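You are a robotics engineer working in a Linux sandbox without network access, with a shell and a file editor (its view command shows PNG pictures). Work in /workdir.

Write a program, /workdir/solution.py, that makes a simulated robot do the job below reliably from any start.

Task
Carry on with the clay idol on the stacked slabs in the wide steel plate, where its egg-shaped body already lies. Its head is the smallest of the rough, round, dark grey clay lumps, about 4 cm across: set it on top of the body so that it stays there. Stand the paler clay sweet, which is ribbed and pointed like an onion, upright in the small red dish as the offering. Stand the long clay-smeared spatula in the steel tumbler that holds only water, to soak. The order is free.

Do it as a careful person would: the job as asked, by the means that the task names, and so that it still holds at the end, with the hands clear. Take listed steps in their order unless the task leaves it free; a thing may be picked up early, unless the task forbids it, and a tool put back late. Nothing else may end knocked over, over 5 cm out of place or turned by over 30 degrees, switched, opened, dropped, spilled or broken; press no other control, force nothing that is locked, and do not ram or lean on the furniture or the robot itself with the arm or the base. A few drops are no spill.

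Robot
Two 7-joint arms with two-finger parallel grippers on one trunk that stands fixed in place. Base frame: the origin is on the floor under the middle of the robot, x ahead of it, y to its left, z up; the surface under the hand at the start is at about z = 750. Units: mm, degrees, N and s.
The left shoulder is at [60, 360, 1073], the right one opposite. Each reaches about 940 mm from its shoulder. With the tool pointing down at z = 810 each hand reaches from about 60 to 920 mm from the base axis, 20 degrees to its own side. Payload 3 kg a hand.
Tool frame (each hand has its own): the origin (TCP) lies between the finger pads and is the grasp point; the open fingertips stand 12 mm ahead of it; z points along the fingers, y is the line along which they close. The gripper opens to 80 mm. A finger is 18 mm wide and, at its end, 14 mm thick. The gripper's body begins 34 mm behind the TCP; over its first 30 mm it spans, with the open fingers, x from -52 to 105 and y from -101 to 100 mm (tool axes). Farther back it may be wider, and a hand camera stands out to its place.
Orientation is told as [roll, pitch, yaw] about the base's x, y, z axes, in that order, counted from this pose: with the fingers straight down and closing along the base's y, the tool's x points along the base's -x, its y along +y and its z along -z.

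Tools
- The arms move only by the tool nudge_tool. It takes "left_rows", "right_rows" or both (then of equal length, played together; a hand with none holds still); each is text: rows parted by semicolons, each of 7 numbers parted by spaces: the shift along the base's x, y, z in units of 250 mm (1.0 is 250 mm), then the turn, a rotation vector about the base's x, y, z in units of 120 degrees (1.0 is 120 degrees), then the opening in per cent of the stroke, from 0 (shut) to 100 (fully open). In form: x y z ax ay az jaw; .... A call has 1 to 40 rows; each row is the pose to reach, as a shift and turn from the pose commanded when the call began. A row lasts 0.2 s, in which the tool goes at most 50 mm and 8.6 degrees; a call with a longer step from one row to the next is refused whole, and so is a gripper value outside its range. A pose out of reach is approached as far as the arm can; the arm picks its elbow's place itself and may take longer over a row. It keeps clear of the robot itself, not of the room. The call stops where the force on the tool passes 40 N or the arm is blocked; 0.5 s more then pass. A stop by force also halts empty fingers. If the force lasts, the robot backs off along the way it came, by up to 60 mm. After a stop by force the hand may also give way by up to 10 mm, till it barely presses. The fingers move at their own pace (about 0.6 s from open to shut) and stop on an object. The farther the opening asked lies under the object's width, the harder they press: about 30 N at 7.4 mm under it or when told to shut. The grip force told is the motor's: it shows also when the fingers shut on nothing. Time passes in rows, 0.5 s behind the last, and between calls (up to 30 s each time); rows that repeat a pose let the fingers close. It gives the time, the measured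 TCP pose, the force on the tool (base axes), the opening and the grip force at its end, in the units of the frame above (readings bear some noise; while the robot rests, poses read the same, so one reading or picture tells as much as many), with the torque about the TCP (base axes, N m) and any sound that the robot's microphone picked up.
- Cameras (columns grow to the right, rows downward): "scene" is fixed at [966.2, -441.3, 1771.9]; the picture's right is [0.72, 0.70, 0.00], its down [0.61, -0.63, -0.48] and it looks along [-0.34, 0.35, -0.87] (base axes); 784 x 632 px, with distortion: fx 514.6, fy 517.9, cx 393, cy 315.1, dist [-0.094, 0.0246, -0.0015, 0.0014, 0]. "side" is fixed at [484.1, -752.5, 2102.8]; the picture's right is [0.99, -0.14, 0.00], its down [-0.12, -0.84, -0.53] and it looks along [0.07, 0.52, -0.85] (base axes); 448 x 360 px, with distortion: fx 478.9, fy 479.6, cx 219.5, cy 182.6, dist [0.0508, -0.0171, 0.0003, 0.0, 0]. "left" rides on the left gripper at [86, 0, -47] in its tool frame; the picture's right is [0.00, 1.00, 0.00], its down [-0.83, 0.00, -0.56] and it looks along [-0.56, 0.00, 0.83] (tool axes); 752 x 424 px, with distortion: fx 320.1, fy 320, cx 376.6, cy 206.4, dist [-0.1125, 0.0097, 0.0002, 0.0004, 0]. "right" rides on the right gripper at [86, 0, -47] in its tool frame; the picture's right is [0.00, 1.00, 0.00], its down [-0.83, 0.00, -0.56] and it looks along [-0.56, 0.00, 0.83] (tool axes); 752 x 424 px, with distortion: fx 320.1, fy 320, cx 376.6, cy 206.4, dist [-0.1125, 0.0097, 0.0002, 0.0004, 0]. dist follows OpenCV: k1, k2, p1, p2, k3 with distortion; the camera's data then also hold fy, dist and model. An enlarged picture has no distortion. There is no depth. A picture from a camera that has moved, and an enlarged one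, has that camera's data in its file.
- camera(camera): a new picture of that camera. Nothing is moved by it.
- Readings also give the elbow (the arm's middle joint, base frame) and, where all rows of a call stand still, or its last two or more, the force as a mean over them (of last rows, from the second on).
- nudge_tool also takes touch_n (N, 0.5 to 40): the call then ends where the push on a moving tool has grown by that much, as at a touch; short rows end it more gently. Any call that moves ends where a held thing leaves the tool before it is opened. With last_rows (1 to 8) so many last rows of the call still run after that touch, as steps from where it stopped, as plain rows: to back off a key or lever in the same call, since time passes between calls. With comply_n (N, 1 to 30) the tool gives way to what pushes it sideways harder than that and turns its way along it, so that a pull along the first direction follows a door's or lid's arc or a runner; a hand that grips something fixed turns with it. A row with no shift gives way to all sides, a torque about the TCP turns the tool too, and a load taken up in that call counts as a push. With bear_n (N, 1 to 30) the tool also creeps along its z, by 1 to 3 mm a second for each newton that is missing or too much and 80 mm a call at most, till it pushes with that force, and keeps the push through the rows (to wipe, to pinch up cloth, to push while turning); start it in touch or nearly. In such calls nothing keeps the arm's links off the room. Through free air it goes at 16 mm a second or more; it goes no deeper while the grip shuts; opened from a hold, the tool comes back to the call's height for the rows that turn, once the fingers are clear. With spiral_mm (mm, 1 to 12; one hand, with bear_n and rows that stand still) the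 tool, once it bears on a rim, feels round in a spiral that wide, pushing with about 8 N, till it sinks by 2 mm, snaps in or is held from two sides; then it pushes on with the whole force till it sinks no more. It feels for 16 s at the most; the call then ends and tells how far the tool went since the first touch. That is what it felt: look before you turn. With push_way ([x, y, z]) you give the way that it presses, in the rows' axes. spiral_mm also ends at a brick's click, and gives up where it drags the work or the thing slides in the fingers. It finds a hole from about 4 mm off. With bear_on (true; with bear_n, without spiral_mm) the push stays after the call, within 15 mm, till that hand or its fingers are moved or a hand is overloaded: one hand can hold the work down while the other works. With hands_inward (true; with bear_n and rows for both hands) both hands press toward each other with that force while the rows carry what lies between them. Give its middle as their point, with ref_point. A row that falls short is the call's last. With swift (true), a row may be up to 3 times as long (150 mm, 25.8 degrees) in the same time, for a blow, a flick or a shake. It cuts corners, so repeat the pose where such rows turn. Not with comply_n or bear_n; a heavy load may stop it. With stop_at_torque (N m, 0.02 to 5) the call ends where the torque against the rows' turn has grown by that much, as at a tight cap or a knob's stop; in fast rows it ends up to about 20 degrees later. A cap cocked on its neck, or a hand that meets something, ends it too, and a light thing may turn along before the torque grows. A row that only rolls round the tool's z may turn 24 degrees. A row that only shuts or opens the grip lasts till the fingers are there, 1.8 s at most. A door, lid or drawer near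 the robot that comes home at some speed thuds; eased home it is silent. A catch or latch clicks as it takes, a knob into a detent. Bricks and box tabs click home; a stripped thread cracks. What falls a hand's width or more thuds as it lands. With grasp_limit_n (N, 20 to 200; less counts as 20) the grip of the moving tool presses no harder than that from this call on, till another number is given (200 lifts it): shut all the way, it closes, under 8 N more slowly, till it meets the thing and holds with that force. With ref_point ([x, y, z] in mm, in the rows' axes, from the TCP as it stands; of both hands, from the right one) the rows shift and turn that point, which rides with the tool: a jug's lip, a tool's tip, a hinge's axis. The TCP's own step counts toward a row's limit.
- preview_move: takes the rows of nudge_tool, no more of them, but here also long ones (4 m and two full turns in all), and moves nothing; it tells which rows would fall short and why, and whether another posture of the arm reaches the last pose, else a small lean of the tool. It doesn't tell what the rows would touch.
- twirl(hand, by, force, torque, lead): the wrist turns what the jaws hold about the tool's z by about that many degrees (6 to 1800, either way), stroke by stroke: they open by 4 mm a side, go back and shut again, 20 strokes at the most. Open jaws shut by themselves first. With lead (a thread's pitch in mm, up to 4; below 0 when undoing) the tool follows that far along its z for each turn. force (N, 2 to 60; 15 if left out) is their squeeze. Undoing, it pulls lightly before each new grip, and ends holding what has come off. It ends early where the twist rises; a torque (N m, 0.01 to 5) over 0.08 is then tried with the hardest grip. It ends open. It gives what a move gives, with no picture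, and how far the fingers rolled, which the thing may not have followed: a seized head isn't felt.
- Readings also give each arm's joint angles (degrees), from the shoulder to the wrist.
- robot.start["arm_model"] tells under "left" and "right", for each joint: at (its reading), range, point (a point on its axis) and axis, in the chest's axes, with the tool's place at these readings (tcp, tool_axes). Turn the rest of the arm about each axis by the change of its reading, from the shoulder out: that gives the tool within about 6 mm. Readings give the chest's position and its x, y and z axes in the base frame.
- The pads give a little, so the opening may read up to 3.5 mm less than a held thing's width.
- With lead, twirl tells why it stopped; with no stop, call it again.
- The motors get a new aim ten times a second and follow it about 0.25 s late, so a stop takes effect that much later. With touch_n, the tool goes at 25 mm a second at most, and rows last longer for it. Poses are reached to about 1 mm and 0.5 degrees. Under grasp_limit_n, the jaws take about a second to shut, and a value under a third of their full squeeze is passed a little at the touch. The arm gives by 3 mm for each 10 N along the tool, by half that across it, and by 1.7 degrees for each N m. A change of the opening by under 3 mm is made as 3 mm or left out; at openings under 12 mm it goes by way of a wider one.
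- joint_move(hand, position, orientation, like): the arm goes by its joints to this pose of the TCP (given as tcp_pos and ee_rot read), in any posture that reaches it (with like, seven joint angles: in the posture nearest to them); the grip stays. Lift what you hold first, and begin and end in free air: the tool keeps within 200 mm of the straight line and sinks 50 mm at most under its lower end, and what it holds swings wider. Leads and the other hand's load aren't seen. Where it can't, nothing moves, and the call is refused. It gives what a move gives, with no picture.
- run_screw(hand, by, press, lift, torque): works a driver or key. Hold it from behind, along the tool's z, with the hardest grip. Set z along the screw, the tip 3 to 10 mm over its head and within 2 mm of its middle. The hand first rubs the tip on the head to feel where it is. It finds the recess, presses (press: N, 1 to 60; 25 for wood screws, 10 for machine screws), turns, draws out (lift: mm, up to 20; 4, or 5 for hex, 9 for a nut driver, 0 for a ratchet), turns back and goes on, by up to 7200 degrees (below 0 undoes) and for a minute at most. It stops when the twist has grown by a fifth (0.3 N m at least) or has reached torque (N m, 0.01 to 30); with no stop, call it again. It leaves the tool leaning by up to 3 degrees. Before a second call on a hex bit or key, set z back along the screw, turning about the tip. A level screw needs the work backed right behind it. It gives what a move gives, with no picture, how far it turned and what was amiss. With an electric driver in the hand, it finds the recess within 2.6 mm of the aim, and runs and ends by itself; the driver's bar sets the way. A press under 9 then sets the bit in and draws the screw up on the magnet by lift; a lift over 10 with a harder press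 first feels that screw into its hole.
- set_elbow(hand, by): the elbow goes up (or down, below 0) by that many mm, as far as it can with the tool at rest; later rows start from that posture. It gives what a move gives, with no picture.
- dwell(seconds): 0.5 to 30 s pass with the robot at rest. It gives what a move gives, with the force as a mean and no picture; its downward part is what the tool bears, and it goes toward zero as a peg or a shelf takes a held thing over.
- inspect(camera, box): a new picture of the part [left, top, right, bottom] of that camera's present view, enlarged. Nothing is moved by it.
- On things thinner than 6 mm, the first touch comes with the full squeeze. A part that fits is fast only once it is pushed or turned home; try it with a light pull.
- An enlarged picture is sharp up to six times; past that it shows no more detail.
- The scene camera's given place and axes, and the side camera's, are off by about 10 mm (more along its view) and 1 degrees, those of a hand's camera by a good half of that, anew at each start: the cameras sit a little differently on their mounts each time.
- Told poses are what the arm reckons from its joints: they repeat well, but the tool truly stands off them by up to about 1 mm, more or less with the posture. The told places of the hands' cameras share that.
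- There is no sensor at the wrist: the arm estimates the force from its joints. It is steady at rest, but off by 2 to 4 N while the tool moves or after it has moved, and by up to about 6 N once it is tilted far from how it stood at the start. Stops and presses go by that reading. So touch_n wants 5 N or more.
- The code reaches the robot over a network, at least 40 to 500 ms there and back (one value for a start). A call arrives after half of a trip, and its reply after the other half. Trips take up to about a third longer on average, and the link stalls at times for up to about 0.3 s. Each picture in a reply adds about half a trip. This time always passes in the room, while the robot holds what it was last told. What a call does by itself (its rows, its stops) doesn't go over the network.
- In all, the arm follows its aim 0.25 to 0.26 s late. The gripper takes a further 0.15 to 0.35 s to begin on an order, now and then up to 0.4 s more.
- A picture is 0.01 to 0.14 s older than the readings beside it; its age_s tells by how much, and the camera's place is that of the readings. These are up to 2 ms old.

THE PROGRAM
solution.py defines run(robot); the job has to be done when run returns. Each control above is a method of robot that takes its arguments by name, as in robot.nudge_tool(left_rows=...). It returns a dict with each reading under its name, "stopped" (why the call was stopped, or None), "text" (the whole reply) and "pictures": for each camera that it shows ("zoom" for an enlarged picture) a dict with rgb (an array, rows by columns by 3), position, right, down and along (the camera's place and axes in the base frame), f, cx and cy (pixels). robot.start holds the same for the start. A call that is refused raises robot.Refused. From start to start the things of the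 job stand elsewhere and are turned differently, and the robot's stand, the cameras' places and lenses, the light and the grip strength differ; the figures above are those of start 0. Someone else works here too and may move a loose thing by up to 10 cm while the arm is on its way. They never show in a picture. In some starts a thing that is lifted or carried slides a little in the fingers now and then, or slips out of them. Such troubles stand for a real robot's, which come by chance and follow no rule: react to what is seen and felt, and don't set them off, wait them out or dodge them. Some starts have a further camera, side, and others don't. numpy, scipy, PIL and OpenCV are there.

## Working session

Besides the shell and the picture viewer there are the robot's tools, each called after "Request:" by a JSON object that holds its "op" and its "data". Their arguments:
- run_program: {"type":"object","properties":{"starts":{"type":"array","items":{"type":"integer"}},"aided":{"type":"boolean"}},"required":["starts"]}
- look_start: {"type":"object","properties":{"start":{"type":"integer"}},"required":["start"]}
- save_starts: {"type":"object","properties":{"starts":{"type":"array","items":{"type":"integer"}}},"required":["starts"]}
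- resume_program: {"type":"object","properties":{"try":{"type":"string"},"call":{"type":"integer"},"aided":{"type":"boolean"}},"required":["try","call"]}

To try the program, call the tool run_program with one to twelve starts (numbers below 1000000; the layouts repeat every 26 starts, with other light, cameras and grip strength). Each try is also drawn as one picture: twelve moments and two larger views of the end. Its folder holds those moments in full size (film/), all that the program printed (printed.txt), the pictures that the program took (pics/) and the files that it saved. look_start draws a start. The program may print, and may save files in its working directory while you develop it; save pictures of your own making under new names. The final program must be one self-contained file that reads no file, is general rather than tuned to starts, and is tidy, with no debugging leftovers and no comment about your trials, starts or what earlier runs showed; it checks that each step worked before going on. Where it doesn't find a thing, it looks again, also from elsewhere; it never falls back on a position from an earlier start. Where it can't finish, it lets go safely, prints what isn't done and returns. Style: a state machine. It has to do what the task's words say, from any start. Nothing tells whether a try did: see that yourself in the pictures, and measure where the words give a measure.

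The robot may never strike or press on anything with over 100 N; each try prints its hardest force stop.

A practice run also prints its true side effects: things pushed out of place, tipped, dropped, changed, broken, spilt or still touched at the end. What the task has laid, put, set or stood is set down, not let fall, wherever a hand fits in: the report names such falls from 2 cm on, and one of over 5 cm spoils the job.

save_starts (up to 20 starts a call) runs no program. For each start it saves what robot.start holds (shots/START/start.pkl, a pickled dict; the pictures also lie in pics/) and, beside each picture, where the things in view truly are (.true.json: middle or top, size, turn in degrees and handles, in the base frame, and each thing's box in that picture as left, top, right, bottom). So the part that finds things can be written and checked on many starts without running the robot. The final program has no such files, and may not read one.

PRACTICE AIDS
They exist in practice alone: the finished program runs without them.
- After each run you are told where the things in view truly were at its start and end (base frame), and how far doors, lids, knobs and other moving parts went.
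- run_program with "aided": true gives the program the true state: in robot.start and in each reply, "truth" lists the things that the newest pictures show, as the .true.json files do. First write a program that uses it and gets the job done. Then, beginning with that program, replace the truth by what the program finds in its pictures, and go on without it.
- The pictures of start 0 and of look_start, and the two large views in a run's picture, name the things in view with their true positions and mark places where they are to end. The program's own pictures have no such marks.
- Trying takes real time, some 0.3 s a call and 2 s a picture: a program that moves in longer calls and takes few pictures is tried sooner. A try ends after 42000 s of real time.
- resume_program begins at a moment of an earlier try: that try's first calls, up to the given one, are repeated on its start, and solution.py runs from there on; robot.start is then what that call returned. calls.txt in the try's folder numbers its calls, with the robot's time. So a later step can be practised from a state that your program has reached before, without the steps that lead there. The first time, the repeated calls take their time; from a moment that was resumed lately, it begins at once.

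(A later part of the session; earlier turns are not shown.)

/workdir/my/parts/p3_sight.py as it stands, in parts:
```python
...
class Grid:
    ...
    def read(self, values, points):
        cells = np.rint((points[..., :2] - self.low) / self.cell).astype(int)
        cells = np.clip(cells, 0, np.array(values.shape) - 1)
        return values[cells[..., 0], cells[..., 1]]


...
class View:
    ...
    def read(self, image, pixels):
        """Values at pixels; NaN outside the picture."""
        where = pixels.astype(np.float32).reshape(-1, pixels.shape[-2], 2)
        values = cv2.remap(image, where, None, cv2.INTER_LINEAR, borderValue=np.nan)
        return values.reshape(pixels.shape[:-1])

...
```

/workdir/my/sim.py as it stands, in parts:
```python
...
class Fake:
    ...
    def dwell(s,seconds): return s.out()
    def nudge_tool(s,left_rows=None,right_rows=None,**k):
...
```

Request:
{"op": "resume_program", "data": {"try": "024_start139", "call": 85}}

```text
start 139: the program ran to its end; ended at 211 s after 64 calls; force stops 0; side effects: none; picture: runs/025_start139/film.png
truly, at the start (base frame, mm): small stock lump middle [395.0, -20.0, 766.0]; clay ball middle [680.0, 56.0, 797.0]; dry clay modak middle [344.0, 276.0, 772.0], turned 13.0 degrees; red diya top [331.0, -155.0, 756.0], turned 35.0 degrees; clay spatula middle [397.0, 477.0, 765.0], turned 97.0 degrees; rinsing tumbler middle [304.0, -22.0, 799.0], turned -53.0 degrees; string lights lead middle [378.0, 585.0, 1170.0]; yellow flower bunch middle [759.0, 471.0, 1105.0], turned -90.0 degrees; string lights plug middle [300.0, 585.0, 1110.0], turned 0.0 degrees; socket switch middle [300.0, 583.0, 1022.0], turned to 8.0 degrees (shut -8.0, open 8.0); tall vase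 middle [759.0, 488.0, 963.0], turned -90.0 degrees; small steel bowl middle [618.0, 348.0, 768.0], turned -90.0 degrees; newspaper sheet middle [625.0, -295.0, 750.0], its own corners [[482.0, -142.0, 750.0], [498.0, -462.0, 751.0], [768.0, -448.0, 750.0], [751.0, -128.0, 751.0]], 100% lying open; small clay slab middle [680.0, 56.0, 774.0]; large clay slab middle [682.0, 74.0, 761.0]; wide steel plate middle [671.0, 75.0, 759.0], turned -90.0 degrees
truly, at the end (base frame, mm): small stock lump middle [396.0, -20.0, 768.0]; clay ball middle [680.0, 56.0, 797.0]; dry clay modak middle [329.0, -153.0, 778.0], turned -31.0 degrees; red diya top [331.0, -155.0, 756.0], turned 35.0 degrees; clay spatula middle [397.0, 477.0, 765.0], turned 97.0 degrees; rinsing tumbler middle [304.0, -22.0, 799.0], turned -53.0 degrees; red lamp dish middle [331.0, -155.0, 762.0], turned 35.0 degrees; wide steel plate middle [671.0, 75.0, 759.0], turned -90.0 degrees; small clay slab middle [680.0, 56.0, 774.0]; large clay slab middle [682.0, 74.0, 761.0]; newspaper sheet middle [625.0, -295.0, 750.0], its own corners [[482.0, -142.0, 750.0], [498.0, -462.0, 751.0], [768.0, -448.0, 750.0], [751.0, -128.0, 751.0]], 100% lying open; small steel bowl middle [618.0, 348.0, 768.0], turned -90.0 degrees
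truly, parts that move: socket switch turns from -8 (shut) to 8 (open) degrees: 8 at the start, 8 to 8 on the way, 8 at the end; wheel head turns from 0 (shut) to 360 (open) degrees: 0 at the start, 0 to 0 on the way, 0 at the end
free, limit 20
80.0>80.1/0.1(1.3) 69.0>70.0/0.0(1.5) 65.9>66.1/0.1(1.1) 62.8>63.0/0.1(1.4) 59.7>59.9/0.0(1.3) 56.6>57.1/0.2(1.4) 53.5>52.9/0.0(1.4) 50.4>50.1/0.1(1.4) 47.3>47.0/0.1(1.4) 53.3>52.9/0.2(1.3) 49.3>49.0/0.1(1.4) 55.3>54.9/0.0(1.1) 48.3>48.4/0.1(1.1) 54.3>54.6/0.1(1.2) 52.3>51.5/0.1(1.4) 51.3>51.5/0.0(0.9) 50.3>51.5/0.0(0.9) 49.3>48.4/0.1(1.4) 
free, limit 200
80.0>80.1/0.1(1.3) 69.0>68.9/0.1(1.2) 65.9>66.1/0.1(1.4) 62.8>63.0/0.2(1.4) 59.7>59.9/0.0(1.5) 56.6>57.1/0.1(1.4) 53.5>54.0/0.1(1.4) 50.4>50.1/0.0(1.3) 47.3>47.0/0.1(1.4) 53.3>52.9/0.0(1.1) 49.3>49.0/0.1(1.4) 55.3>54.9/0.0(1.3) 48.3>47.9/0.1(1.1) 54.3>54.0/0.0(1.2) 52.3>54.0/0.0(0.9) 51.3>51.0/0.0(1.4) 50.3>51.0/0.0(0.9) 49.3>51.0/0.1(0.9) 
contact, limit 200
47.1>47.0/0.0(1.3) 44.0>44.0/0.2(1.4) 44.0>44.2/0.1(0.9) | 50.2>50.1/0.1(1.3) 
46.1>46.2/0.0(1.4) 43.0>43.4/1.3(1.4) 43.0>43.4/0.6(0.9) | 49.2>49.3/0.0(1.1) 
45.1>45.4/0.0(1.1) 42.0>40.9/4.7(1.4) 42.0>40.9/4.5(0.9) | 48.2>47.9/0.0(1.0) 
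44.1>44.0/0.0(1.4) 41.0>40.3/6.2(1.3)S 41.0>40.0/6.0(0.9) | 47.2>47.0/0.1(1.1) 
43.1>43.1/0.1(1.3) 40.0>39.5/6.7(1.3) 40.0>39.5/6.3(0.9) | 46.2>46.5/0.1(1.1) 
42.1>42.6/0.1(1.3) 39.0>39.8/4.5(1.4) 39.0>39.8/5.7(0.8) | 45.2>44.8/0.1(1.3) 
41.1>40.9/0.6(1.4) 38.0>38.1/0.0(1.8)S 38.0>38.1/0.3(0.9) | 44.2>44.2/0.0(1.2)
```

```bash
cd /workdir && cat > solution.py <<'E'
def run(robot):
    S='left'
    last=[robot.start['t']]
    def j(w,n=1,say=True,**k):
        r=robot.nudge_tool(**{S+'_rows':'; '.join(['0 0 0 0 0 0 %.4f'%(w/0.8)]*n)},**k)
        if say: print('%.1f>%.1f/%.1f(%.1f)%s'%(w,r[S+'_width'],r[S+'_grip_force'],r['t']-last[0],'S' if r['stopped'] else ''),end=' ')
        last[0]=r['t']
        return r
    j(56,grasp_limit_n=20)
    for w in (42,41,40,39,38,37,36,35,34,33,32,31):
        print()
        for k in range(5):
            j(w+9,say=False); j(w)
E
```

```text
(no output)
```

Request:
{"op": "resume_program", "data": {"try": "024_start139", "call": 85}}

```text
start 139: the program ran to its end; ended at 297 s after 121 calls; force stops 0; side effects: none; picture: runs/026_start139/film.png
truly, at the start (base frame, mm): small stock lump middle [395.0, -20.0, 766.0]; clay ball middle [680.0, 56.0, 797.0]; dry clay modak middle [344.0, 276.0, 772.0], turned 13.0 degrees; red diya top [331.0, -155.0, 756.0], turned 35.0 degrees; clay spatula middle [397.0, 477.0, 765.0], turned 97.0 degrees; rinsing tumbler middle [304.0, -22.0, 799.0], turned -53.0 degrees; string lights lead middle [378.0, 585.0, 1170.0]; yellow flower bunch middle [759.0, 471.0, 1105.0], turned -90.0 degrees; string lights plug middle [300.0, 585.0, 1110.0], turned 0.0 degrees; socket switch middle [300.0, 583.0, 1022.0], turned to 8.0 degrees (shut -8.0, open 8.0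); tall vase middle [759.0, 488.0, 963.0], turned -90.0 degrees; small steel bowl middle [618.0, 348.0, 768.0], turned -90.0 degrees; newspaper sheet middle [625.0, -295.0, 750.0], its own corners [[482.0, -142.0, 750.0], [498.0, -462.0, 751.0], [768.0, -448.0, 750.0], [751.0, -128.0, 751.0]], 100% lying open; small clay slab middle [680.0, 56.0, 774.0]; large clay slab middle [682.0, 74.0, 761.0]; wide steel plate middle [671.0, 75.0, 759.0], turned -90.0 degrees
truly, at the end (base frame, mm): small stock lump middle [397.0, -20.0, 769.0]; clay ball middle [680.0, 56.0, 797.0]; dry clay modak middle [329.0, -153.0, 778.0], turned -31.0 degrees; red diya top [331.0, -155.0, 756.0], turned 35.0 degrees; clay spatula middle [397.0, 477.0, 765.0], turned 97.0 degrees; rinsing tumbler middle [304.0, -22.0, 799.0], turned -53.0 degrees; red lamp dish middle [331.0, -155.0, 762.0], turned 35.0 degrees; wide steel plate middle [671.0, 75.0, 759.0], turned -90.0 degrees; small clay slab middle [680.0, 56.0, 774.0]; large clay slab middle [682.0, 74.0, 761.0]; newspaper sheet middle [625.0, -295.0, 750.0], its own corners [[482.0, -142.0, 750.0], [498.0, -462.0, 751.0], [768.0, -448.0, 750.0], [751.0, -128.0, 751.0]], 100% lying open; small steel bowl middle [618.0, 348.0, 768.0], turned -90.0 degrees
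truly, parts that move: socket switch turns from -8 (shut) to 8 (open) degrees: 8 at the start, 8 to 8 on the way, 8 at the end
56.0>56.3/0.1(0.9) 
42.0>40.9/4.7(1.6) 42.0>42.3/0.8(5.7) 42.0>42.6/0.4(1.3) 42.0>42.0/2.0(1.1) 42.0>42.3/1.5(1.3) 
41.0>40.3/6.0(1.3) 41.0>40.3/6.2(1.5) 41.0>40.0/5.7(1.2) 41.0>41.2/2.1(1.3) 41.0>40.3/5.1(1.3) 
40.0>39.5/6.7(1.4)S 40.0>40.3/2.6(1.2) 40.0>40.3/3.0(1.3) 40.0>40.3/3.1(1.3) 40.0>39.5/6.2(1.6) 
39.0>33.0/14.7(1.5)S 39.0>38.9/0.0(1.2) 39.0>38.9/0.0(1.0) 39.0>38.9/0.0(1.7) 39.0>38.9/0.1(1.3) 
38.0>38.1/0.1(1.2) 38.0>38.1/0.1(1.1) 38.0>37.5/0.1(1.2) 38.0>37.8/0.0(1.3) 38.0>38.6/0.0(1.1) 
37.0>37.5/0.0(1.3) 37.0>37.5/0.0(1.5) 37.0>36.7/0.0(1.1) 37.0>36.7/0.0(1.3) 37.0>36.7/0.0(1.3) 
36.0>36.4/0.1(1.0) 36.0>36.4/0.1(1.5) 36.0>35.6/0.0(1.3) 36.0>35.6/0.1(1.0) 36.0>35.6/0.0(1.0) 
35.0>35.6/0.0(1.3) 35.0>35.6/0.1(1.1) 35.0>35.6/0.1(1.3) 35.0>34.4/0.0(1.3) 35.0>34.4/0.1(1.2) 
34.0>33.9/1.1(1.3) 34.0>34.2/0.9(1.2) 34.0>34.2/0.3(5.7) 34.0>34.2/0.5(5.7) 34.0>34.4/0.1(1.3) 
33.0>33.0/8.5(1.7) 33.0>33.6/3.6(1.3) 33.0>33.6/3.3(1.3) 33.0>33.6/3.8(1.1) 33.0>33.6/3.9(1.3) 
32.0>33.3/6.4(1.3) 32.0>32.8/9.5(1.3) 32.0>32.8/9.8(1.1) 32.0>32.5/0.0(2.0)S 32.0>32.5/0.1(1.2) 
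31.0>31.4/0.0(1.5) 31.0>31.4/0.1(1.5) 31.0>31.4/0.0(1.1) 31.0>31.4/0.1(1.3) 31.0>31.4/0.0(1.3)
```

```bash
cd /workdir && python - <<'E'
import glob,re
for f in sorted(glob.glob('runs/02[0124]_start*/log.txt')):
    L=open(f).read().split('\n')
    for i,l in enumerate(L):
        if l.startswith("STATE grasp ('head'"):
            p=L[i-1]; t=p.split()[0]
            c=[x.split()[0] for x in open(f.replace('log','calls')) if len(x.split())>1 and x.split()[1]==t]
            print(f[5:17],c,p[:75])
E
```

```text
020_start104 ['89'] 137.8 nudge right [444.8, -66.4, 768.2] [0.0, 42.1, 60.1] F [2.7, 1.1, 0.2]
020_start105 ['135'] 225.5 nudge left [445.2, -17.8, 768.6] [0.0, 0.1, 30.0] F [1.6, -1.7, -1.7]
020_start106 ['90'] 127.8 nudge right [444.2, -67.3, 768.8] [0.0, 0.0, -165.0] F [-0.3, 0.3, 0.
020_start107 ['81'] 115.9 nudge left [444.3, 30.7, 768.6] [0.0, -0.1, 30.1] F [0.6, -1.0, 1.7] 
020_start108 ['88'] 125.1 nudge right [396.5, -70.1, 768.4] [0.1, 0.1, 29.9] F [-2.3, -0.9, 1.5
020_start109 ['85'] 116.3 nudge left [443.3, -19.1, 769.0] [-0.3, 0.1, -89.9] F [-0.3, -0.5, 1.
020_start110 ['92'] 155.3 nudge right [443.7, -67.7, 769.1] [0.1, 0.0, 30.0] F [0.0, -1.1, 0.1]
020_start111 ['128'] 203.1 nudge right [444.4, -70.4, 768.8] [-0.2, -0.1, 44.9] F [1.0, 2.3, 0.5
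020_start112 ['82'] 148.3 nudge left [395.5, -17.6, 768.6] [0.1, 19.8, 30.1] F [2.7, 1.6, 1.1] 
020_start113 ['83'] 120.0 nudge left [396.7, -21.7, 768.9] [-0.2, 20.0, -45.0] F [0.8, 0.9, -1.
020_start114 ['83'] 117.4 nudge left [447.5, 30.9, 768.8] [0.0, 0.1, -90.0] F [0.5, -0.4, 0.4] 
020_start115 ['89'] 125.9 nudge right [446.5, -68.9, 768.7] [0.1, 19.8, 75.1] F [0.0, 1.9, 0.2]
021_start116 ['133'] 244.4 nudge right [445.4, -70.7, 768.7] [-0.1, -0.2, 89.9] F [0.2, -0.4, 1.
021_start117 ['123'] 225.0 nudge right [443.2, -69.1, 768.9] [0.2, 0.1, -135.1] F [-0.4, 3.1, -0
021_start118 ['116'] 167.5 nudge right [444.7, -68.3, 768.4] [0.2, 0.1, 30.0] F [-1.1, -0.5, -0.
021_start119 ['99'] 143.2 nudge left [444.7, 29.2, 768.5] [0.2, 0.1, 29.8] F [-1.2, -0.7, -0.5]
021_start120 ['87'] 123.1 nudge left [394.5, -18.6, 768.3] [0.2, 0.0, -149.7] F [0.8, 1.1, 0.9]
021_start121 ['81'] 128.4 nudge left [444.5, 31.3, 768.6] [0.1, 0.0, -164.8] F [0.8, -1.5, 0.8]
021_start122 ['90'] 142.9 nudge right [446.3, -68.7, 769.0] [0.0, 41.8, -45.0] F [0.3, 0.0, -3.
021_start123 ['87'] 121.2 nudge right [444.2, -70.2, 768.6] [0.0, 0.2, 119.7] F [1.2, 0.5, 1.5]
021_start124 ['87'] 122.8 nudge right [444.3, -68.3, 768.5] [-0.2, 42.1, -60.2] F [0.4, 0.6, 1.
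021_start125 ['90'] 131.2 nudge right [445.2, -67.2, 768.3] [0.0, 42.1, 29.9] F [0.3, -0.5, 0.3
021_start126 ['85'] 127.5 nudge left [394.5, -18.2, 768.8] [-0.1, 0.2, 29.9] F [-0.7, 0.2, 0.7]
021_start127 ['81'] 114.7 nudge left [444.7, -19.6, 768.8] [0.0, 0.3, 45.0] F [-1.8, -1.4, 0.8]
022_start128 ['124'] 238.9 nudge right [444.2, -66.4, 768.9] [0.2, 0.2, -14.9] F [-1.0, 0.2, 1.1
022_start129 ['84'] 128.3 nudge left [394.2, -15.6, 768.7] [0.2, 0.1, 15.0] F [-0.5, 0.6, 1.5] 
022_start130 ['112'] 181.3 nudge right [444.8, -66.7, 767.7] [0.1, 42.1, 75.2] F [0.7, -0.3, 1.2
022_start131 ['136'] 266.6 nudge left [444.9, -19.0, 768.3] [-0.1, -0.1, 29.9] F [-0.5, -2.0, 0.
022_start132 ['88'] 129.7 nudge right [444.3, -67.0, 768.7] [0.1, 0.2, -165.1] F [-0.9, -0.1, -
022_start133 ['81'] 131.3 nudge left [445.3, 30.5, 768.5] [0.2, 0.0, 45.1] F [1.6, 0.3, 2.2] w 
022_start134 ['86'] 136.2 nudge right [395.1, -70.1, 768.8] [0.0, 0.2, 30.1] F [2.1, 0.3, 0.3] 
022_start135 ['87'] 141.7 nudge left [444.2, -16.2, 768.5] [0.1, -0.1, -90.0] F [-0.3, -2.2, 1.
022_start136 ['86'] 130.1 nudge right [446.6, -67.6, 768.0] [0.0, -0.2, 29.8] F [-1.3, 1.2, 1.4
022_start137 ['127'] 196.9 nudge right [447.2, -69.1, 768.3] [0.1, 0.1, 44.8] F [-1.2, 0.4, -0.3
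022_start138 ['85'] 129.4 nudge left [395.1, -15.2, 768.4] [0.1, 20.1, 30.0] F [-0.7, 0.1, 1.2]
022_start145 ['87'] 154.0 nudge left [445.5, 32.0, 768.4] [0.0, 0.1, 29.9] F [0.4, 1.1, 1.6] w 
024_start139 ['85'] 131.6 nudge left [396.9, -19.0, 768.3] [0.3, 20.1, -44.8] F [-1.0, -1.0, 0.
024_start150 ['87'] 137.4 nudge right [444.1, -68.3, 768.3] [0.3, 42.0, -74.7] F [-1.3, 1.3, 3.
```

```bash
cd /workdir && cat > solution.py <<'E'
def run(robot):
    st=robot.start
    S='left' if st['left_tcp_pos'][2]<800 else 'right'
    last=[st['t']]; cur=[56]
    def go(rows,say='',**k):
        r=robot.nudge_tool(**{S+'_rows':'; '.join('0 0 %.4f 0 0 %.4f %.4f'%(z/250,a/120,w/0.8) for z,a,w in rows)},**k)
        cur[0]=rows[-1][2]
        if say and (r[S+'_grip_force']>.5 or r['stopped'] or say!='.'): print('%s%.0f>%.1f/%.1f%s'%(say.strip('.'),cur[0],r[S+'_width'],r[S+'_grip_force'],'S' if r['stopped'] else ''),end=' ')
        return r[S+'_grip_force']
    go([(0,0,56)],grasp_limit_n=20)
    for k,turn in enumerate((0,-40,-40,-40)):
        print()
        if turn: go([(0,turn*i/5,60) for i in range(1,6)])
        for w in range(47,28,-1):
            if go([(0,0,w+6),(0,0,w)],'.')>3.5 and go([(0,0,w)]*2,'r')>3.5: break
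        go([(10*i,0,w) for i in range(1,5)],'up'); robot.dwell(seconds=10); go([(-10*i,0,w) for i in range(1,5)],'dn')
        go([(0,0,60)])
    print('\ndeeper')
    for w in range(w,w-7,-1):
        go([(0,0,w+6),(0,0,w)],'d')
E
```

```text
(no output)
```

Request:
{"op": "resume_program", "data": {"try": "021_start119", "call": 99}}

```text
start 119: the program ran to its end; ended at 274 s after 57 calls; force stops 0; side effects: stock lump is still touched; picture: runs/027_start119/film.png
truly, at the start (base frame, mm): small stock lump middle [445.0, 30.0, 766.0]; clay ball middle [730.0, 106.0, 797.0]; dry clay modak middle [310.0, 251.0, 772.0], turned -111.0 degrees; red diya top [418.0, -254.0, 756.0], turned 86.0 degrees; clay spatula middle [401.0, 514.0, 765.0], turned -101.0 degrees; rinsing tumbler middle [292.0, -234.0, 799.0], turned 12.0 degrees; string lights lead middle [428.0, 635.0, 1170.0]; string lights plug middle [350.0, 635.0, 1110.0], turned 0.0 degrees; socket switch middle [350.0, 633.0, 1022.0], turned to 8.0 degrees (shut -8.0, open 8.0); small steel bowl middle [668.0, 398.0, 768.0], turned -90.0 degrees; newspaper sheet middle [675.0, -245.0, 750.0], its own corners [[532.0, -92.0, 750.0], [548.0, -412.0, 751.0], [818.0, -398.0, 750.0], [801.0, -78.0, 751.0]], 100% lying open; yellow flower bunch middle [809.0, 521.0, 1105.0], turned -90.0 degrees; red lamp dish middle [418.0, -254.0, 762.0], turned 86.0 degrees; small clay slab middle [730.0, 106.0, 774.0]; tall vase middle [809.0, 538.0, 963.0], turned -90.0 degrees; large clay slab middle [732.0, 124.0, 761.0]
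truly, at the end (base frame, mm): small stock lump middle [445.0, 29.0, 767.0]; clay ball middle [730.0, 106.0, 797.0]; dry clay modak middle [420.0, -255.0, 778.0], turned -65.0 degrees; red diya top [418.0, -254.0, 756.0], turned 86.0 degrees; clay spatula middle [401.0, 514.0, 765.0], turned -101.0 degrees; rinsing tumbler middle [292.0, -234.0, 799.0], turned 12.0 degrees; red lamp dish middle [418.0, -254.0, 762.0], turned 86.0 degrees; wide steel plate middle [721.0, 125.0, 759.0], turned -90.0 degrees; small clay slab middle [730.0, 106.0, 774.0]; large clay slab middle [732.0, 124.0, 761.0]; newspaper sheet middle [675.0, -245.0, 750.0], its own corners [[532.0, -92.0, 750.0], [548.0, -412.0, 751.0], [818.0, -398.0, 750.0], [801.0, -78.0, 751.0]], 100% lying open; small steel bowl middle [668.0, 398.0, 768.0], turned -90.0 degrees
truly, parts that move: socket switch turns from -8 (shut) to 8 (open) degrees: 8 at the start, 8 to 8 on the way, 8 at the end; wheel head turns from 0 (shut) to 360 (open) degrees: 0 at the start, 0 to 0 on the way, 0 at the end; press lid turns from 0 (shut) to 105 (open) degrees: -0 at the start, -0 to -0 on the way, -0 at the end

46>45.9/0.6 44>44.4/1.0 43>42.3/3.7 r43>42.3/3.8 up43>42.3/3.8 dn43>42.0/4.1 
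45>45.3/0.6 44>42.9/2.9 43>43.5/2.3 42>41.7/4.2 r42>41.7/4.3 up42>41.7/3.6 dn42>41.7/3.5 
42>42.3/1.1 41>40.2/3.8 r41>40.2/4.1 up41>40.2/3.8 dn41>40.2/4.0 
40>39.3/4.9 r40>39.3/4.4 up40>39.3/4.9 dn40>39.3/5.1 
deeper
d40>40.5/0.6 d39>39.0/5.9 d38>39.3/4.1 d37>38.1/6.9 d36>37.5/7.0 d35>36.9/7.8 d34>35.7/9.0
```

Request:
{"op": "resume_program", "data": {"try": "020_start107", "call": 81}}

```text
start 107: the program ran to its end; ended at 242 s after 60 calls; force stops 0; side effects: none; picture: runs/028_start107/film.png
truly, at the start (base frame, mm): small stock lump middle [445.0, 30.0, 766.0]; clay ball middle [730.0, 106.0, 797.0]; dry clay modak middle [491.0, 106.0, 772.0], turned -68.0 degrees; red diya top [406.0, -360.0, 756.0], turned 28.0 degrees; clay spatula middle [411.0, 398.0, 765.0], turned 147.0 degrees; rinsing tumbler middle [419.0, -204.0, 799.0], turned -22.0 degrees; newspaper sheet middle [675.0, -245.0, 750.0], its own corners [[532.0, -92.0, 750.0], [548.0, -412.0, 751.0], [818.0, -398.0, 750.0], [801.0, -78.0, 751.0]], 100% lying open; string lights lead middle [428.0, 635.0, 1170.0]; wheel head middle [680.0, -525.0, 815.0], turned to 0.0 degrees (shut 0.0, open 360.0); string lights plug middle [350.0, 635.0, 1110.0], turned 0.0 degrees; red lamp dish middle [406.0, -360.0, 762.0], turned 28.0 degrees; socket switch middle [350.0, 633.0, 1022.0], turned to 8.0 degrees (shut -8.0, open 8.0); yellow flower bunch middle [809.0, 521.0, 1105.0], turned -90.0 degrees; banding wheel middle [680.0, -525.0, 773.0], turned -90.0 degrees
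truly, at the end (base frame, mm): small stock lump middle [443.0, 30.0, 767.0]; clay ball middle [730.0, 106.0, 797.0]; dry clay modak middle [408.0, -361.0, 778.0], turned -103.0 degrees; red diya top [406.0, -360.0, 756.0], turned 28.0 degrees; clay spatula middle [411.0, 398.0, 765.0], turned 147.0 degrees; rinsing tumbler middle [419.0, -204.0, 799.0], turned -22.0 degrees; wide steel plate middle [721.0, 125.0, 759.0], turned -90.0 degrees; small clay slab middle [730.0, 106.0, 774.0]; large clay slab middle [732.0, 124.0, 761.0]; newspaper sheet middle [675.0, -245.0, 750.0], its own corners [[532.0, -92.0, 750.0], [548.0, -412.0, 751.0], [818.0, -398.0, 750.0], [801.0, -78.0, 751.0]], 100% lying open; red lamp dish middle [406.0, -360.0, 762.0], turned 28.0 degrees; small steel bowl middle [668.0, 398.0, 768.0], turned -90.0 degrees
truly, parts that move: wheel head turns from 0 (shut) to 360 (open) degrees: 0 at the start, 0 to 0 on the way, 0 at the end; socket switch turns from -8 (shut) to 8 (open) degrees: 8 at the start, 8 to 8 on the way, 8 at the end

44>44.4/1.0 43>42.5/4.3 r43>42.5/4.6 up43>42.5/3.4 dn43>42.5/3.7 
44>42.9/3.4 43>42.2/4.1 r43>42.2/3.5 42>41.4/4.6 r42>41.4/3.8 up42>41.4/4.0 dn42>41.4/3.7 
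42>42.2/1.3 41>40.3/3.7 r41>40.3/3.3 40>39.6/5.6S r40>39.6/4.3 up40>39.2/5.3 dn40>39.2/5.0 
40>39.6/4.4 r40>39.6/4.7 up40>39.2/4.7 dn40>39.2/4.5 
deeper
d40>42.2/0.2 d39>38.9/5.6 d38>39.2/4.3 d37>38.5/6.0 d36>36.6/1.6S d35>36.3/5.3 d34>34.8/5.4
```

Request:
{"op": "resume_program", "data": {"try": "020_start111", "call": 128}}

```text
start 111: the program ran to its end; ended at 333 s after 57 calls; force stops 0; side effects: stock lump is still touched; picture: runs/029_start111/film.png
truly, at the start (base frame, mm): small stock lump middle [445.0, -70.0, 766.0]; clay ball middle [730.0, 6.0, 797.0]; dry clay modak middle [364.0, 281.0, 772.0], turned 30.0 degrees; red diya top [481.0, -225.0, 756.0], turned 51.0 degrees; clay spatula middle [467.0, 386.0, 765.0], turned 72.0 degrees; rinsing tumbler middle [295.0, -66.0, 799.0], turned -35.0 degrees; yellow flower bunch middle [809.0, 421.0, 1105.0], turned -90.0 degrees; string lights lead middle [428.0, 535.0, 1170.0]; string lights plug middle [350.0, 535.0, 1110.0], turned 0.0 degrees; tall vase middle [809.0, 438.0, 963.0], turned -90.0 degrees; socket switch middle [350.0, 533.0, 1022.0], turned to 8.0 degrees (shut -8.0, open 8.0); small steel bowl middle [668.0, 298.0, 768.0], turned -90.0 degrees; small clay slab middle [730.0, 6.0, 774.0]; large clay slab middle [732.0, 24.0, 761.0]; wide steel plate middle [721.0, 25.0, 759.0], turned -90.0 degrees
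truly, at the end (base frame, mm): small stock lump middle [445.0, -72.0, 767.0]; clay ball middle [730.0, 6.0, 797.0]; dry clay modak middle [480.0, -224.0, 778.0], turned -23.0 degrees; red diya top [481.0, -225.0, 756.0], turned 51.0 degrees; clay spatula middle [467.0, 386.0, 765.0], turned 72.0 degrees; rinsing tumbler middle [295.0, -66.0, 799.0], turned -35.0 degrees; red lamp dish middle [481.0, -225.0, 762.0], turned 51.0 degrees; left table drawer middle [470.0, 90.0, 646.0], slid to 0.0 (shut 0.0, open 320.0); string lights lead middle [428.0, 535.0, 1170.0]; string lights plug middle [350.0, 535.0, 1110.0], turned 0.0 degrees; wide steel plate middle [721.0, 25.0, 759.0], turned -90.0 degrees; small clay slab middle [730.0, 6.0, 774.0]; large clay slab middle [732.0, 24.0, 761.0]; socket switch middle [350.0, 533.0, 1022.0], turned to 8.0 degrees (shut -8.0, open 8.0); newspaper sheet middle [675.0, -345.0, 750.0], its own corners [[532.0, -192.0, 750.0], [548.0, -512.0, 751.0], [818.0, -498.0, 750.0], [801.0, -178.0, 751.0]], 100% lying open; yellow flower bunch middle [809.0, 421.0, 1105.0], turned -90.0 degrees
truly, parts that move: socket switch turns from -8 (shut) to 8 (open) degrees: 8 at the start, 8 to 8 on the way, 8 at the end; left table drawer slides from 0 (shut) to 320 (open) mm: 0 at the start, 0 to 0 on the way, 0 at the end; wheel head turns from 0 (shut) to 360 (open) degrees: 0 at the start, 0 to 0 on the way, 0 at the end

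46>46.6/1.5 45>45.4/3.0 44>44.4/5.6 r44>44.4/5.0 up44>44.4/5.1 dn44>44.4/4.6 
41>40.0/4.9 r41>40.0/4.4 up41>40.0/4.7 dn41>40.0/4.7 
44>44.0/0.8 43>41.8/4.6 r43>41.8/4.4 up43>41.8/4.9 dn43>41.8/4.3 
39>39.3/1.7 38>37.6/6.2 r38>37.6/6.3 up38>37.6/5.5 dn38>37.4/5.4 
deeper
d38>38.2/0.7 d37>37.2/3.1 d36>37.1/4.6 d35>36.6/6.9 d34>35.5/9.3 d33>34.7/7.3 d32>33.8/10.0
```

```bash
cd /workdir
cat my/ed.py my/camu.py; cat runs/023_start139/pics/167_left.json | head -40; grep -E "find_summit|find_again|NOTE head|INHAND head" runs/024_start139/log.txt; sed -n 696,800p my/final_023.py
```

```text
def sub(f,a,b,n=1):
    p='/workdir/my/parts/'+f if f[0]=='p' else '/workdir/my/'+f; s=open(p).read(); assert s.count(a)>=1,(f,a); open(p,'w').write(s.replace(a,b) if n==0 else s.replace(a,b,n))
def span(f,a,z,b):
    p='/workdir/my/parts/'+f if f[0]=='p' else '/workdir/my/'+f; s=open(p).read(); i=s.index(a); j=s.index(z,i) if z else len(s); open(p,'w').write(s[:i]+b+s[j:])
P0,P1,P2,P3,P4,P5,P6='p0_head.py p1_kin.py p2_hand.py p3_sight.py p4_scene.py p5_errands.py p6_job.py'.split()
import numpy as np, cv2, json, pickle
def load(path):
    d=json.load(open(path+'.json')); d={k:(np.array(v) if isinstance(v,list) else v) for k,v in d.items()}
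    d['rgb']=cv2.imread(path+'.png')[:,:,::-1].copy(); return d
def ray(p,uv):
    K=np.array([[p['f'],0,p['cx']],[0,p.get('fy',p['f']),p['cy']],[0,0,1]])
    n=cv2.undistortPoints(np.array([[uv]],float),K,np.array(p.get('dist',np.zeros(5)),float))[0,0]
    d=n[0]*p['right']+n[1]*p['down']+p['along']; return d/np.linalg.norm(d)
def tri(obs):
    A=np.zeros((3,3));b=np.zeros(3)
    for p,uv in obs:
        d=ray(p,uv);M=np.eye(3)-np.outer(d,d);A+=M;b+=M@p['position']
    return np.linalg.solve(A,b)
def onz(p,uv,z):
    d=ray(p,uv); return p['position']+d*(z-p['position'][2])/d[2]
{"position": [589.3, 82.0, 899.2], "right": [0.2539, 0.9673, -0.0042], "down": [0.6941, -0.1792, 0.6972], "along": [0.6736, -0.1798, -0.7168], "f": 320.1, "cx": 376.6, "cy": 206.4, "fy": 320.0, "dist": [-0.1125, 0.0097, 0.0002, 0.0004, 0], "model": "radial", "age_s": 0.035}   NOTE head [397. -16. 750.] err (array([2.3, 4.2]), 0, None)
    find_summit (array([ 3.000e+00, -5.000e-01,  8.155e+02]), np.float64(2378.25), 163)
    find_summit (array([  2.7,   1.1, 815.5]), np.float64(2284.0), 158)
   NOTE head [395. -19. 750.] err (array([-0.2,  1.2]), 0, None)
   NOTE head [397. -19. 750.] err (array([1.8, 0.8]), 0, None)
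      INHAND head [-0.8 -0.2  1.3] 
    find_again (0.83, array([-0.2, -0.6,  0. ]), 'err', array([2.4, 0.6]))
      INHAND head [4.5 0.5 1.3] SLID
   NOTE head [682.  57. 816.] err (array([ 3.4, -1.4]), 0, None)
class View:
    """A hand camera's picture, split into colour layers that can be read at points in space."""

    def __init__(self, picture, tool, width, blockers, table):
        self.rgb, self.tool, self.width, self.blockers = picture["rgb"], tool, width, blockers
        self.told = np.array([picture[name] for name in ("right", "down", "along")], float)
        self.focal = np.array([picture["f"], picture.get("fy", picture["f"])], float)
        self.middle = np.array([picture["cx"], picture["cy"]], float)
        self.dist = np.array(picture.get("dist", np.zeros(5)), float)
        red, green, blue = log_colours(self.rgb)
        tint, light = (red - blue) / table[0], np.exp(red - table[1])
        reddish = ramp(red - 2 * green + blue, 0.25, 0.55)
        pale = np.maximum(ramp(tint, 0.6, 0.3), ramp(light, 0.33, 0.23)) * (1 - reddish)
        self.layers = {"red": reddish, "pale": pale, "grey": pale * ramp(light, 1.35, 1.15),
                       "covered": np.maximum(pale, reddish), "tint": tint, "light": light,
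                       "shade": (red + green + blue) / 3}
        self.seat(np.zeros(4))

    def seat(self, mount):
        """Take the camera to be shifted and rolled so on its mount."""
        self.eye = self.tool.apply(LENS + mount[:3])
        self.axes = self.told @ turn(self.told[2], mount[3]).T
        self.hidden = None

    def pixels(self, points):
        x, y, z = np.moveaxis((points - self.eye) @ self.axes.T, -1, 0)
        x, y = x / np.maximum(z, 1), y / np.maximum(z, 1)
        r2 = x * x + y * y
        k1, k2, p1, p2 = self.dist[:4]
        near = np.minimum(r2, 4)
        gain = 1 + k1 * near + k2 * near * near
        flat = np.stack([x * gain + 2 * p1 * x * y + p2 * (near + 2 * x * x),
                         y * gain + 2 * p2 * x * y + p1 * (near + 2 * y * y)], axis=-1)
        return np.clip(self.middle + self.focal * flat, -5000, 5000)

    def scale(self, point):
        """Pixels to a millimetre at that point."""
        return self.focal[0] / max((point - self.eye) @ self.axes[2], 20)

    def hide(self):
        """0 where the picture shows the room, NaN where the robot is in the way."""
        rows, columns = self.rgb.shape[:2]
        pixels = np.stack(np.meshgrid(np.arange(2, columns, 4.0), np.arange(2, rows, 4.0)), axis=-1)
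        lens = np.array([[self.focal[0], 0, self.middle[0]], [0, self.focal[1], self.middle[1]], [0, 0, 1]])
        flat = cv2.undistortPoints(pixels.reshape(-1, 1, 2), lens, self.dist)[:, 0]
        rays = unit(np.c_[flat, np.ones(len(flat))] @ self.axes)
        blocked = passes(self.eye, rays, self.blockers).reshape(pixels.shape[:2])
        blocked = cv2.resize(blocked.astype(np.uint8), (columns, rows), interpolation=cv2.INTER_NEAREST)
        return np.where(blocked, np.nan, 0).astype(np.float32)

    def read(self, image, pixels):
        """Values at pixels; NaN outside the picture."""
        where = pixels.astype(np.float32).reshape(-1, pixels.shape[-2], 2)
        values = cv2.remap(image, where, None, cv2.INTER_LINEAR, borderValue=np.nan)
        return values.reshape(pixels.shape[:-1])

    def read_free(self, layer, pixels):
        """A layer's values at pixels; NaN also where the robot is in the way."""
        if self.hidden is None:
            self.hidden = self.hide()
        return self.read(self.layers[layer], pixels) + self.read(self.hidden, pixels)

    def sample(self, layer, points):
        return self.read_free(layer, self.pixels(points))

    def bring_out_detail(self, point, grain):
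        """Add a layer with the texture of that size (mm) at that distance, at even contrast."""
        size = grain * self.scale(point)
        detail = blur(self.layers["shade"], 0.6 * size) - blur(self.layers["shade"], 2.5 * size)
        self.layers["detail"] = detail / np.sqrt(blur(detail ** 2, 3 * size) + 0.008 ** 2)


def passes(eye, rays, balls):
    """Which rays from the eye go through one of the balls."""
    offsets = balls[:, :3] - eye
    along = rays @ offsets.T
    return ((along > 0) & ((offsets ** 2).sum(axis=1) - along ** 2 < balls[:, 3] ** 2)).any(axis=1)


def mean_of(values, missing, axis=None):
    """Mean of the values that are not NaN."""
    count = np.isfinite(values).sum(axis=axis)
    return np.where(count > 0, np.nansum(values, axis=axis) / np.maximum(count, 1), missing)


def climb(score, start, steps):
    """The nearby parameters that score best."""
    simplex = start + np.vstack([np.zeros(len(start)), np.diag(steps)])
    return minimize(lambda x: -score(x), start, method="Nelder-Mead",
                    options={"initial_simplex": simplex, "xatol": 0.1, "fatol": 0.002}).x


def search(scores, lattice):
    """The best parameters on a lattice, refined. Gives (score, parameters)."""
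    trials = lattice.reshape(len(lattice), -1).T.astype(float)
    start = trials[np.argmax(scores(trials))]
    best = climb(lambda x: scores(x[None])[0], start, np.full(len(start), 0.5))
    return float(scores(best[None])[0]), best


def correlation(seen, marks, floor):
    """How alike each row is to the marks, where both are known; faint patterns count for less."""
    known = np.isfinite(seen + marks)
    seen, marks = np.where(known, seen, 0), np.where(known, marks, 0)
    power = np.sqrt((seen ** 2).sum(axis=1) * (marks ** 2).sum(axis=1))
```

```bash
cd /workdir && sed -n 836,960p my/final_023.py; sed -n 1084,1152p my/final_023.py
```

```text
def lathe(*profile):
    """Points on a solid of revolution with this (radius, height) profile."""
    return np.array([radius * heading(angle) + z * UP for radius, z in profile for angle in YAWS])


def rod(*stations):
    """Points on a round rod along x, from (x, z, radius) stations."""
    return np.array([(x, radius * np.cos(a), z + radius * np.sin(a))
                     for x, z, radius in stations for a in np.arange(12) * np.pi / 6])


def mirrored(*points):
    """The points of one half of a thing, with those of the other half."""
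    return np.array([(x, side * y, z) for side in (-1, 1) for x, y, z in points])


class Shape(NamedTuple):
    """A thing as the cameras and the planner know it. Its frame starts under it, on the table."""
    layer: str                           # the colour layer that shows it
    level: float                         # height of its outline as seen from above
    parts: list                          # convex point clouds
    balls: np.ndarray
    turns: bool = False                  # whether its yaw matters


HEAD_TOP = 34.0
SWEET_BELLY, SWEET_TIP = 11.5, 45.0
DISH_FLOOR, DISH_RIM = TABLE + 6, TABLE + 24
TUMBLER_FLOOR, TUMBLER_RIM = TABLE + 7, TABLE + 98
SPATULA_BLADE = np.array([166.0, 0.0, 10.0])     # its middle
SPATULA_SKIN = np.array(                 # lines along the top of its handle and its blade
    [[(x, y, 7.2 + 0.096 * x + np.sqrt(49 - y * y)) for x in np.linspace(25, 90, 60)]
     for y in (-4, -2, 0, 2, 4)]
    + [[(x, y * (1.1 - (x - 140) / 85), 3.7 + 0.235 * (x - 140)) for x in np.linspace(136, 196, 60)]
       for y in np.linspace(-9, 9, 9)])
SHAPES = {
    "head": Shape("grey", 17, [lathe((9, 0), (17, 6), (20.5, 14), (20.5, 20), (17, 28), (8, HEAD_TOP))],
                  np.array([[0, 0, 18, 19.5]])),
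    "sweet": Shape("grey", 14, [lathe((11, 0), (17, 5), (19, SWEET_BELLY), (18.3, 16.4), (15.8, 22.7),
                                      (2, SWEET_TIP))],
                   np.array([[0, 0, 17, 17], [0, 0, 38, 7.0]])),
    "dish": Shape("red", 24, [lathe((20, 0), (30, 11), (35, 24))], np.array([[0, 0, -9, 33.0]])),
    "tumbler": Shape("pale", 98, [lathe((35, 98))], np.array([[0, 0, 64, 34.0]])),
    "spatula": Shape("grey", 11,
                     [rod((0, 7.2, 4), (5, 7.6, 7), (50, 11.5, 7.3), (92, 16.2, 6.3), (105, 17.6, 4.5)),
                      mirrored((126, 2, 1), (134, 10, 2), (143, 13.5, 4), (205, 3, 18.5), (207, 1, 19))],
                     np.array([(7, 0, 8, 8), (28, 0, 10, 8), (48, 0, 11, 8), (68, 0, 13, 8), (88, 0, 15, 8),
                               (106, 0, 17, 7), (125, 0, 7, 7), (145, 0, 13, 13), (165, 0, 11, 11),
                               (183, 0, 14, 8), (200, 0, 17, 6.0)]), turns=True),
}


def middle_of(name, pose):
    return pose.apply(np.vstack(SHAPES[name].parts).mean(axis=0))


def resting(name, pose, floor=TABLE):
    """The pose, raised or lowered till the thing rests on the floor."""
    return pose.shifted((floor - pose.apply(np.vstack(SHAPES[name].parts))[:, 2].min()) * UP)


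def outline_match(view, shape, pose):
    """How much more of the thing's colour lies just inside its outline than just outside.

    1 is a perfect match; NaN tells that too little of it is in view.
    """
    samples = []
    for part in shape.parts:
        points = pose.apply(part)
        hull = cv2.convexHull(view.pixels(points).astype(np.float32))[:, 0]
        hull = np.vstack([hull, hull[:1]])
        run = np.r_[0, np.cumsum(np.linalg.norm(np.diff(hull, axis=0), axis=1))]
        if run[-1] < 10:
            return np.nan
        rim = np.stack([np.interp(np.arange(64) * run[-1] / 64, run, axis) for axis in hull.T], axis=1)
        outward = unit((np.roll(rim, -1, axis=0) - np.roll(rim, 1, axis=0))[:, ::-1] * [1, -1] + 1e-9)
        outward *= np.sign((outward * (rim - rim.mean(axis=0))).sum()) * view.scale(points.mean(axis=0))
        offsets = np.array([-6, -3, -1.2, 1.2, 3, 6])[:, None, None]
        samples.append(view.read_free(shape.layer, rim + offsets * outward))
    samples = np.hstack(samples)
    steps = samples[:3].mean(axis=0) - samples[3:].mean(axis=0)
    return np.nanmean(steps) if np.isfinite(steps).mean() > 0.55 else np.nan


def match(views, shape, pose):
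    return float(mean_of(np.array([outline_match(view, shape, pose) for view in views]), -1.0))


def fit(views, shape, pose, turns=False):
    """Slide a thing over the table till its outline fits the views. Gives (match, pose)."""
    views = [view for view in views if np.isfinite(outline_match(view, shape, pose))]
    if not views:
        return -1.0, pose
    pivot = pose.apply(shape.balls[:, :3].mean(axis=0))

    def moved(x):
        swivel = turn(UP, x[2] if len(x) > 2 else 0)
        return Pose(pivot + swivel @ (pose.place - pivot) + [x[0], x[1], 0], swivel @ pose.axes)

    count = 3 if turns or shape.turns else 2
    best = moved(climb(lambda x: match(views, shape, moved(x)), np.zeros(count), [3, 3, 3][:count]))
    return match(views, shape, best), best


def from_above(views, layer, grid, z, missing):
    """A layer at that height, as the mean over the views."""
    points = grid.points(z)
    return mean_of(np.array([view.sample(layer, points) for view in views]), missing, axis=0)


def stencil(shape, yaw, cell):
    """A filter that answers to the thing's top view, centred on the middle of its balls."""
    centre = shape.balls[:, :3].mean(axis=0)
    parts = [((part - centre) @ turn(UP, yaw).T)[:, 1::-1] / cell for part in shape.parts]
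    half = int(np.abs(np.vstack(parts)).max() + 16 / cell)
    mask = np.zeros((2 * half + 1,) * 2, np.uint8)
    for part in parts:
        cv2.fillConvexPoly(mask, cv2.convexHull(np.rint((part + half) * 16).astype(np.int32)), 1, shift=4)
    inside = ndimage.distance_transform_edt(mask) > 1
    away = ndimage.distance_transform_edt(1 - mask) * cell
    around = (away > 4) & (away < 14)
    return (inside / inside.sum() - around / around.sum()).astype(np.float32)


def scan(views, shape, grid, count, allowed):


def relief(views, grid, highest=TABLE + 116):
    """Heights of textured surfaces, from where the views agree; NaN where they do not."""
    heights = np.arange(TABLE + 4, highest, 1.5)
    for view in views:
        view.bring_out_detail(at(grid.middle, highest - 66), grid.cell)
    scores = []
    for z in heights:
        points = grid.points(z)
        seen = np.nan_to_num([view.sample("detail", points) for view in views])
        power = (seen ** 2).sum(axis=0)
        agree = (seen.sum(axis=0) ** 2 - power) / (len(views) - 1)
        scores.append(blur(agree, 3) / (blur(power, 3) + 0.1 * len(views)))
    return np.where(np.max(scores, axis=0) > 0.5, heights[np.argmax(scores, axis=0)], np.nan)


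def raised_area(views, point):
    """How many square millimetres close around a point the relief shows to be higher than it."""
    grid = Grid.around(point, 36, 1.0)
    return int(((relief(views, grid) > point[2]) & (grid.distance(point) < 28)).sum())


def leaning_handle(views, place):
    """How much of a straight line that rises outward from the tumbler's rim the relief shows."""
    grid = Grid.around(place, 66, 1.5)
    heights = relief(views, grid, TUMBLER_RIM + 100) - TUMBLER_RIM
    out = np.arange(38, 58.0)
    rays = np.array([grid.read(heights, place + out[:, None] * heading(yaw)) for yaw in range(0, 360, 3)])
    lines = [slope * (out - 22) for slope in np.arange(1.4, 3, 0.2)]
    return max((np.abs(rays - line) < 12).mean(axis=1).max() for line in lines)


class Summit(NamedTuple):
    """The highest rounded thing in a relief."""
    top: np.ndarray
    lengthwise: np.ndarray
    area: float
    spots: np.ndarray                    # points on it ...
    marks: np.ndarray                    # ... and their texture


def find_summit(views, grid, allowed=True):
    heights = ndimage.median_filter(np.nan_to_num(relief(views, grid), nan=TABLE), size=7)
    heights = np.where(allowed, heights, TABLE)
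    reach = int(8 / grid.cell)
    disc = np.hypot(*np.mgrid[-reach:reach + 1, -reach:reach + 1]) <= reach + 0.3
    broad = ndimage.grey_opening(ndimage.grey_closing(heights, size=5), footprint=disc, mode="constant")
    peak = np.unravel_index(np.argmax(broad), broad.shape)
    labels, _ = ndimage.label(broad > broad[peak] - 10)
    cap = ndimage.binary_fill_holes(labels == labels[peak])
    spots = grid.points(np.maximum(heights, broad[peak] - 10))[cap]
    lengthwise = np.linalg.eigh(np.cov(spots[:, :2].T))[1][:, 1]
    marks = mean_of(np.array([view.sample("detail", spots) for view in views]), 0.0, axis=0)
    return Summit(at(spots.mean(axis=0), np.percentile(spots[:, 2], 90)), at(lengthwise, 0),
                  cap.sum() * grid.cell ** 2, spots, marks)


def find_again(view, summit):
    """How far a summit lies from where it was measured, by its texture. Gives (likeness, shift)."""
    view.bring_out_detail(summit.top, 1.0)

    def likeness(shifts):
        spots = summit.spots + np.c_[shifts, np.zeros(len(shifts))][:, None]
        return correlation(view.sample("detail", spots), summit.marks, 0.05)

    score, shift = search(likeness, np.mgrid[-12:13, -12:13])
    return score, at(shift, 0)
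```

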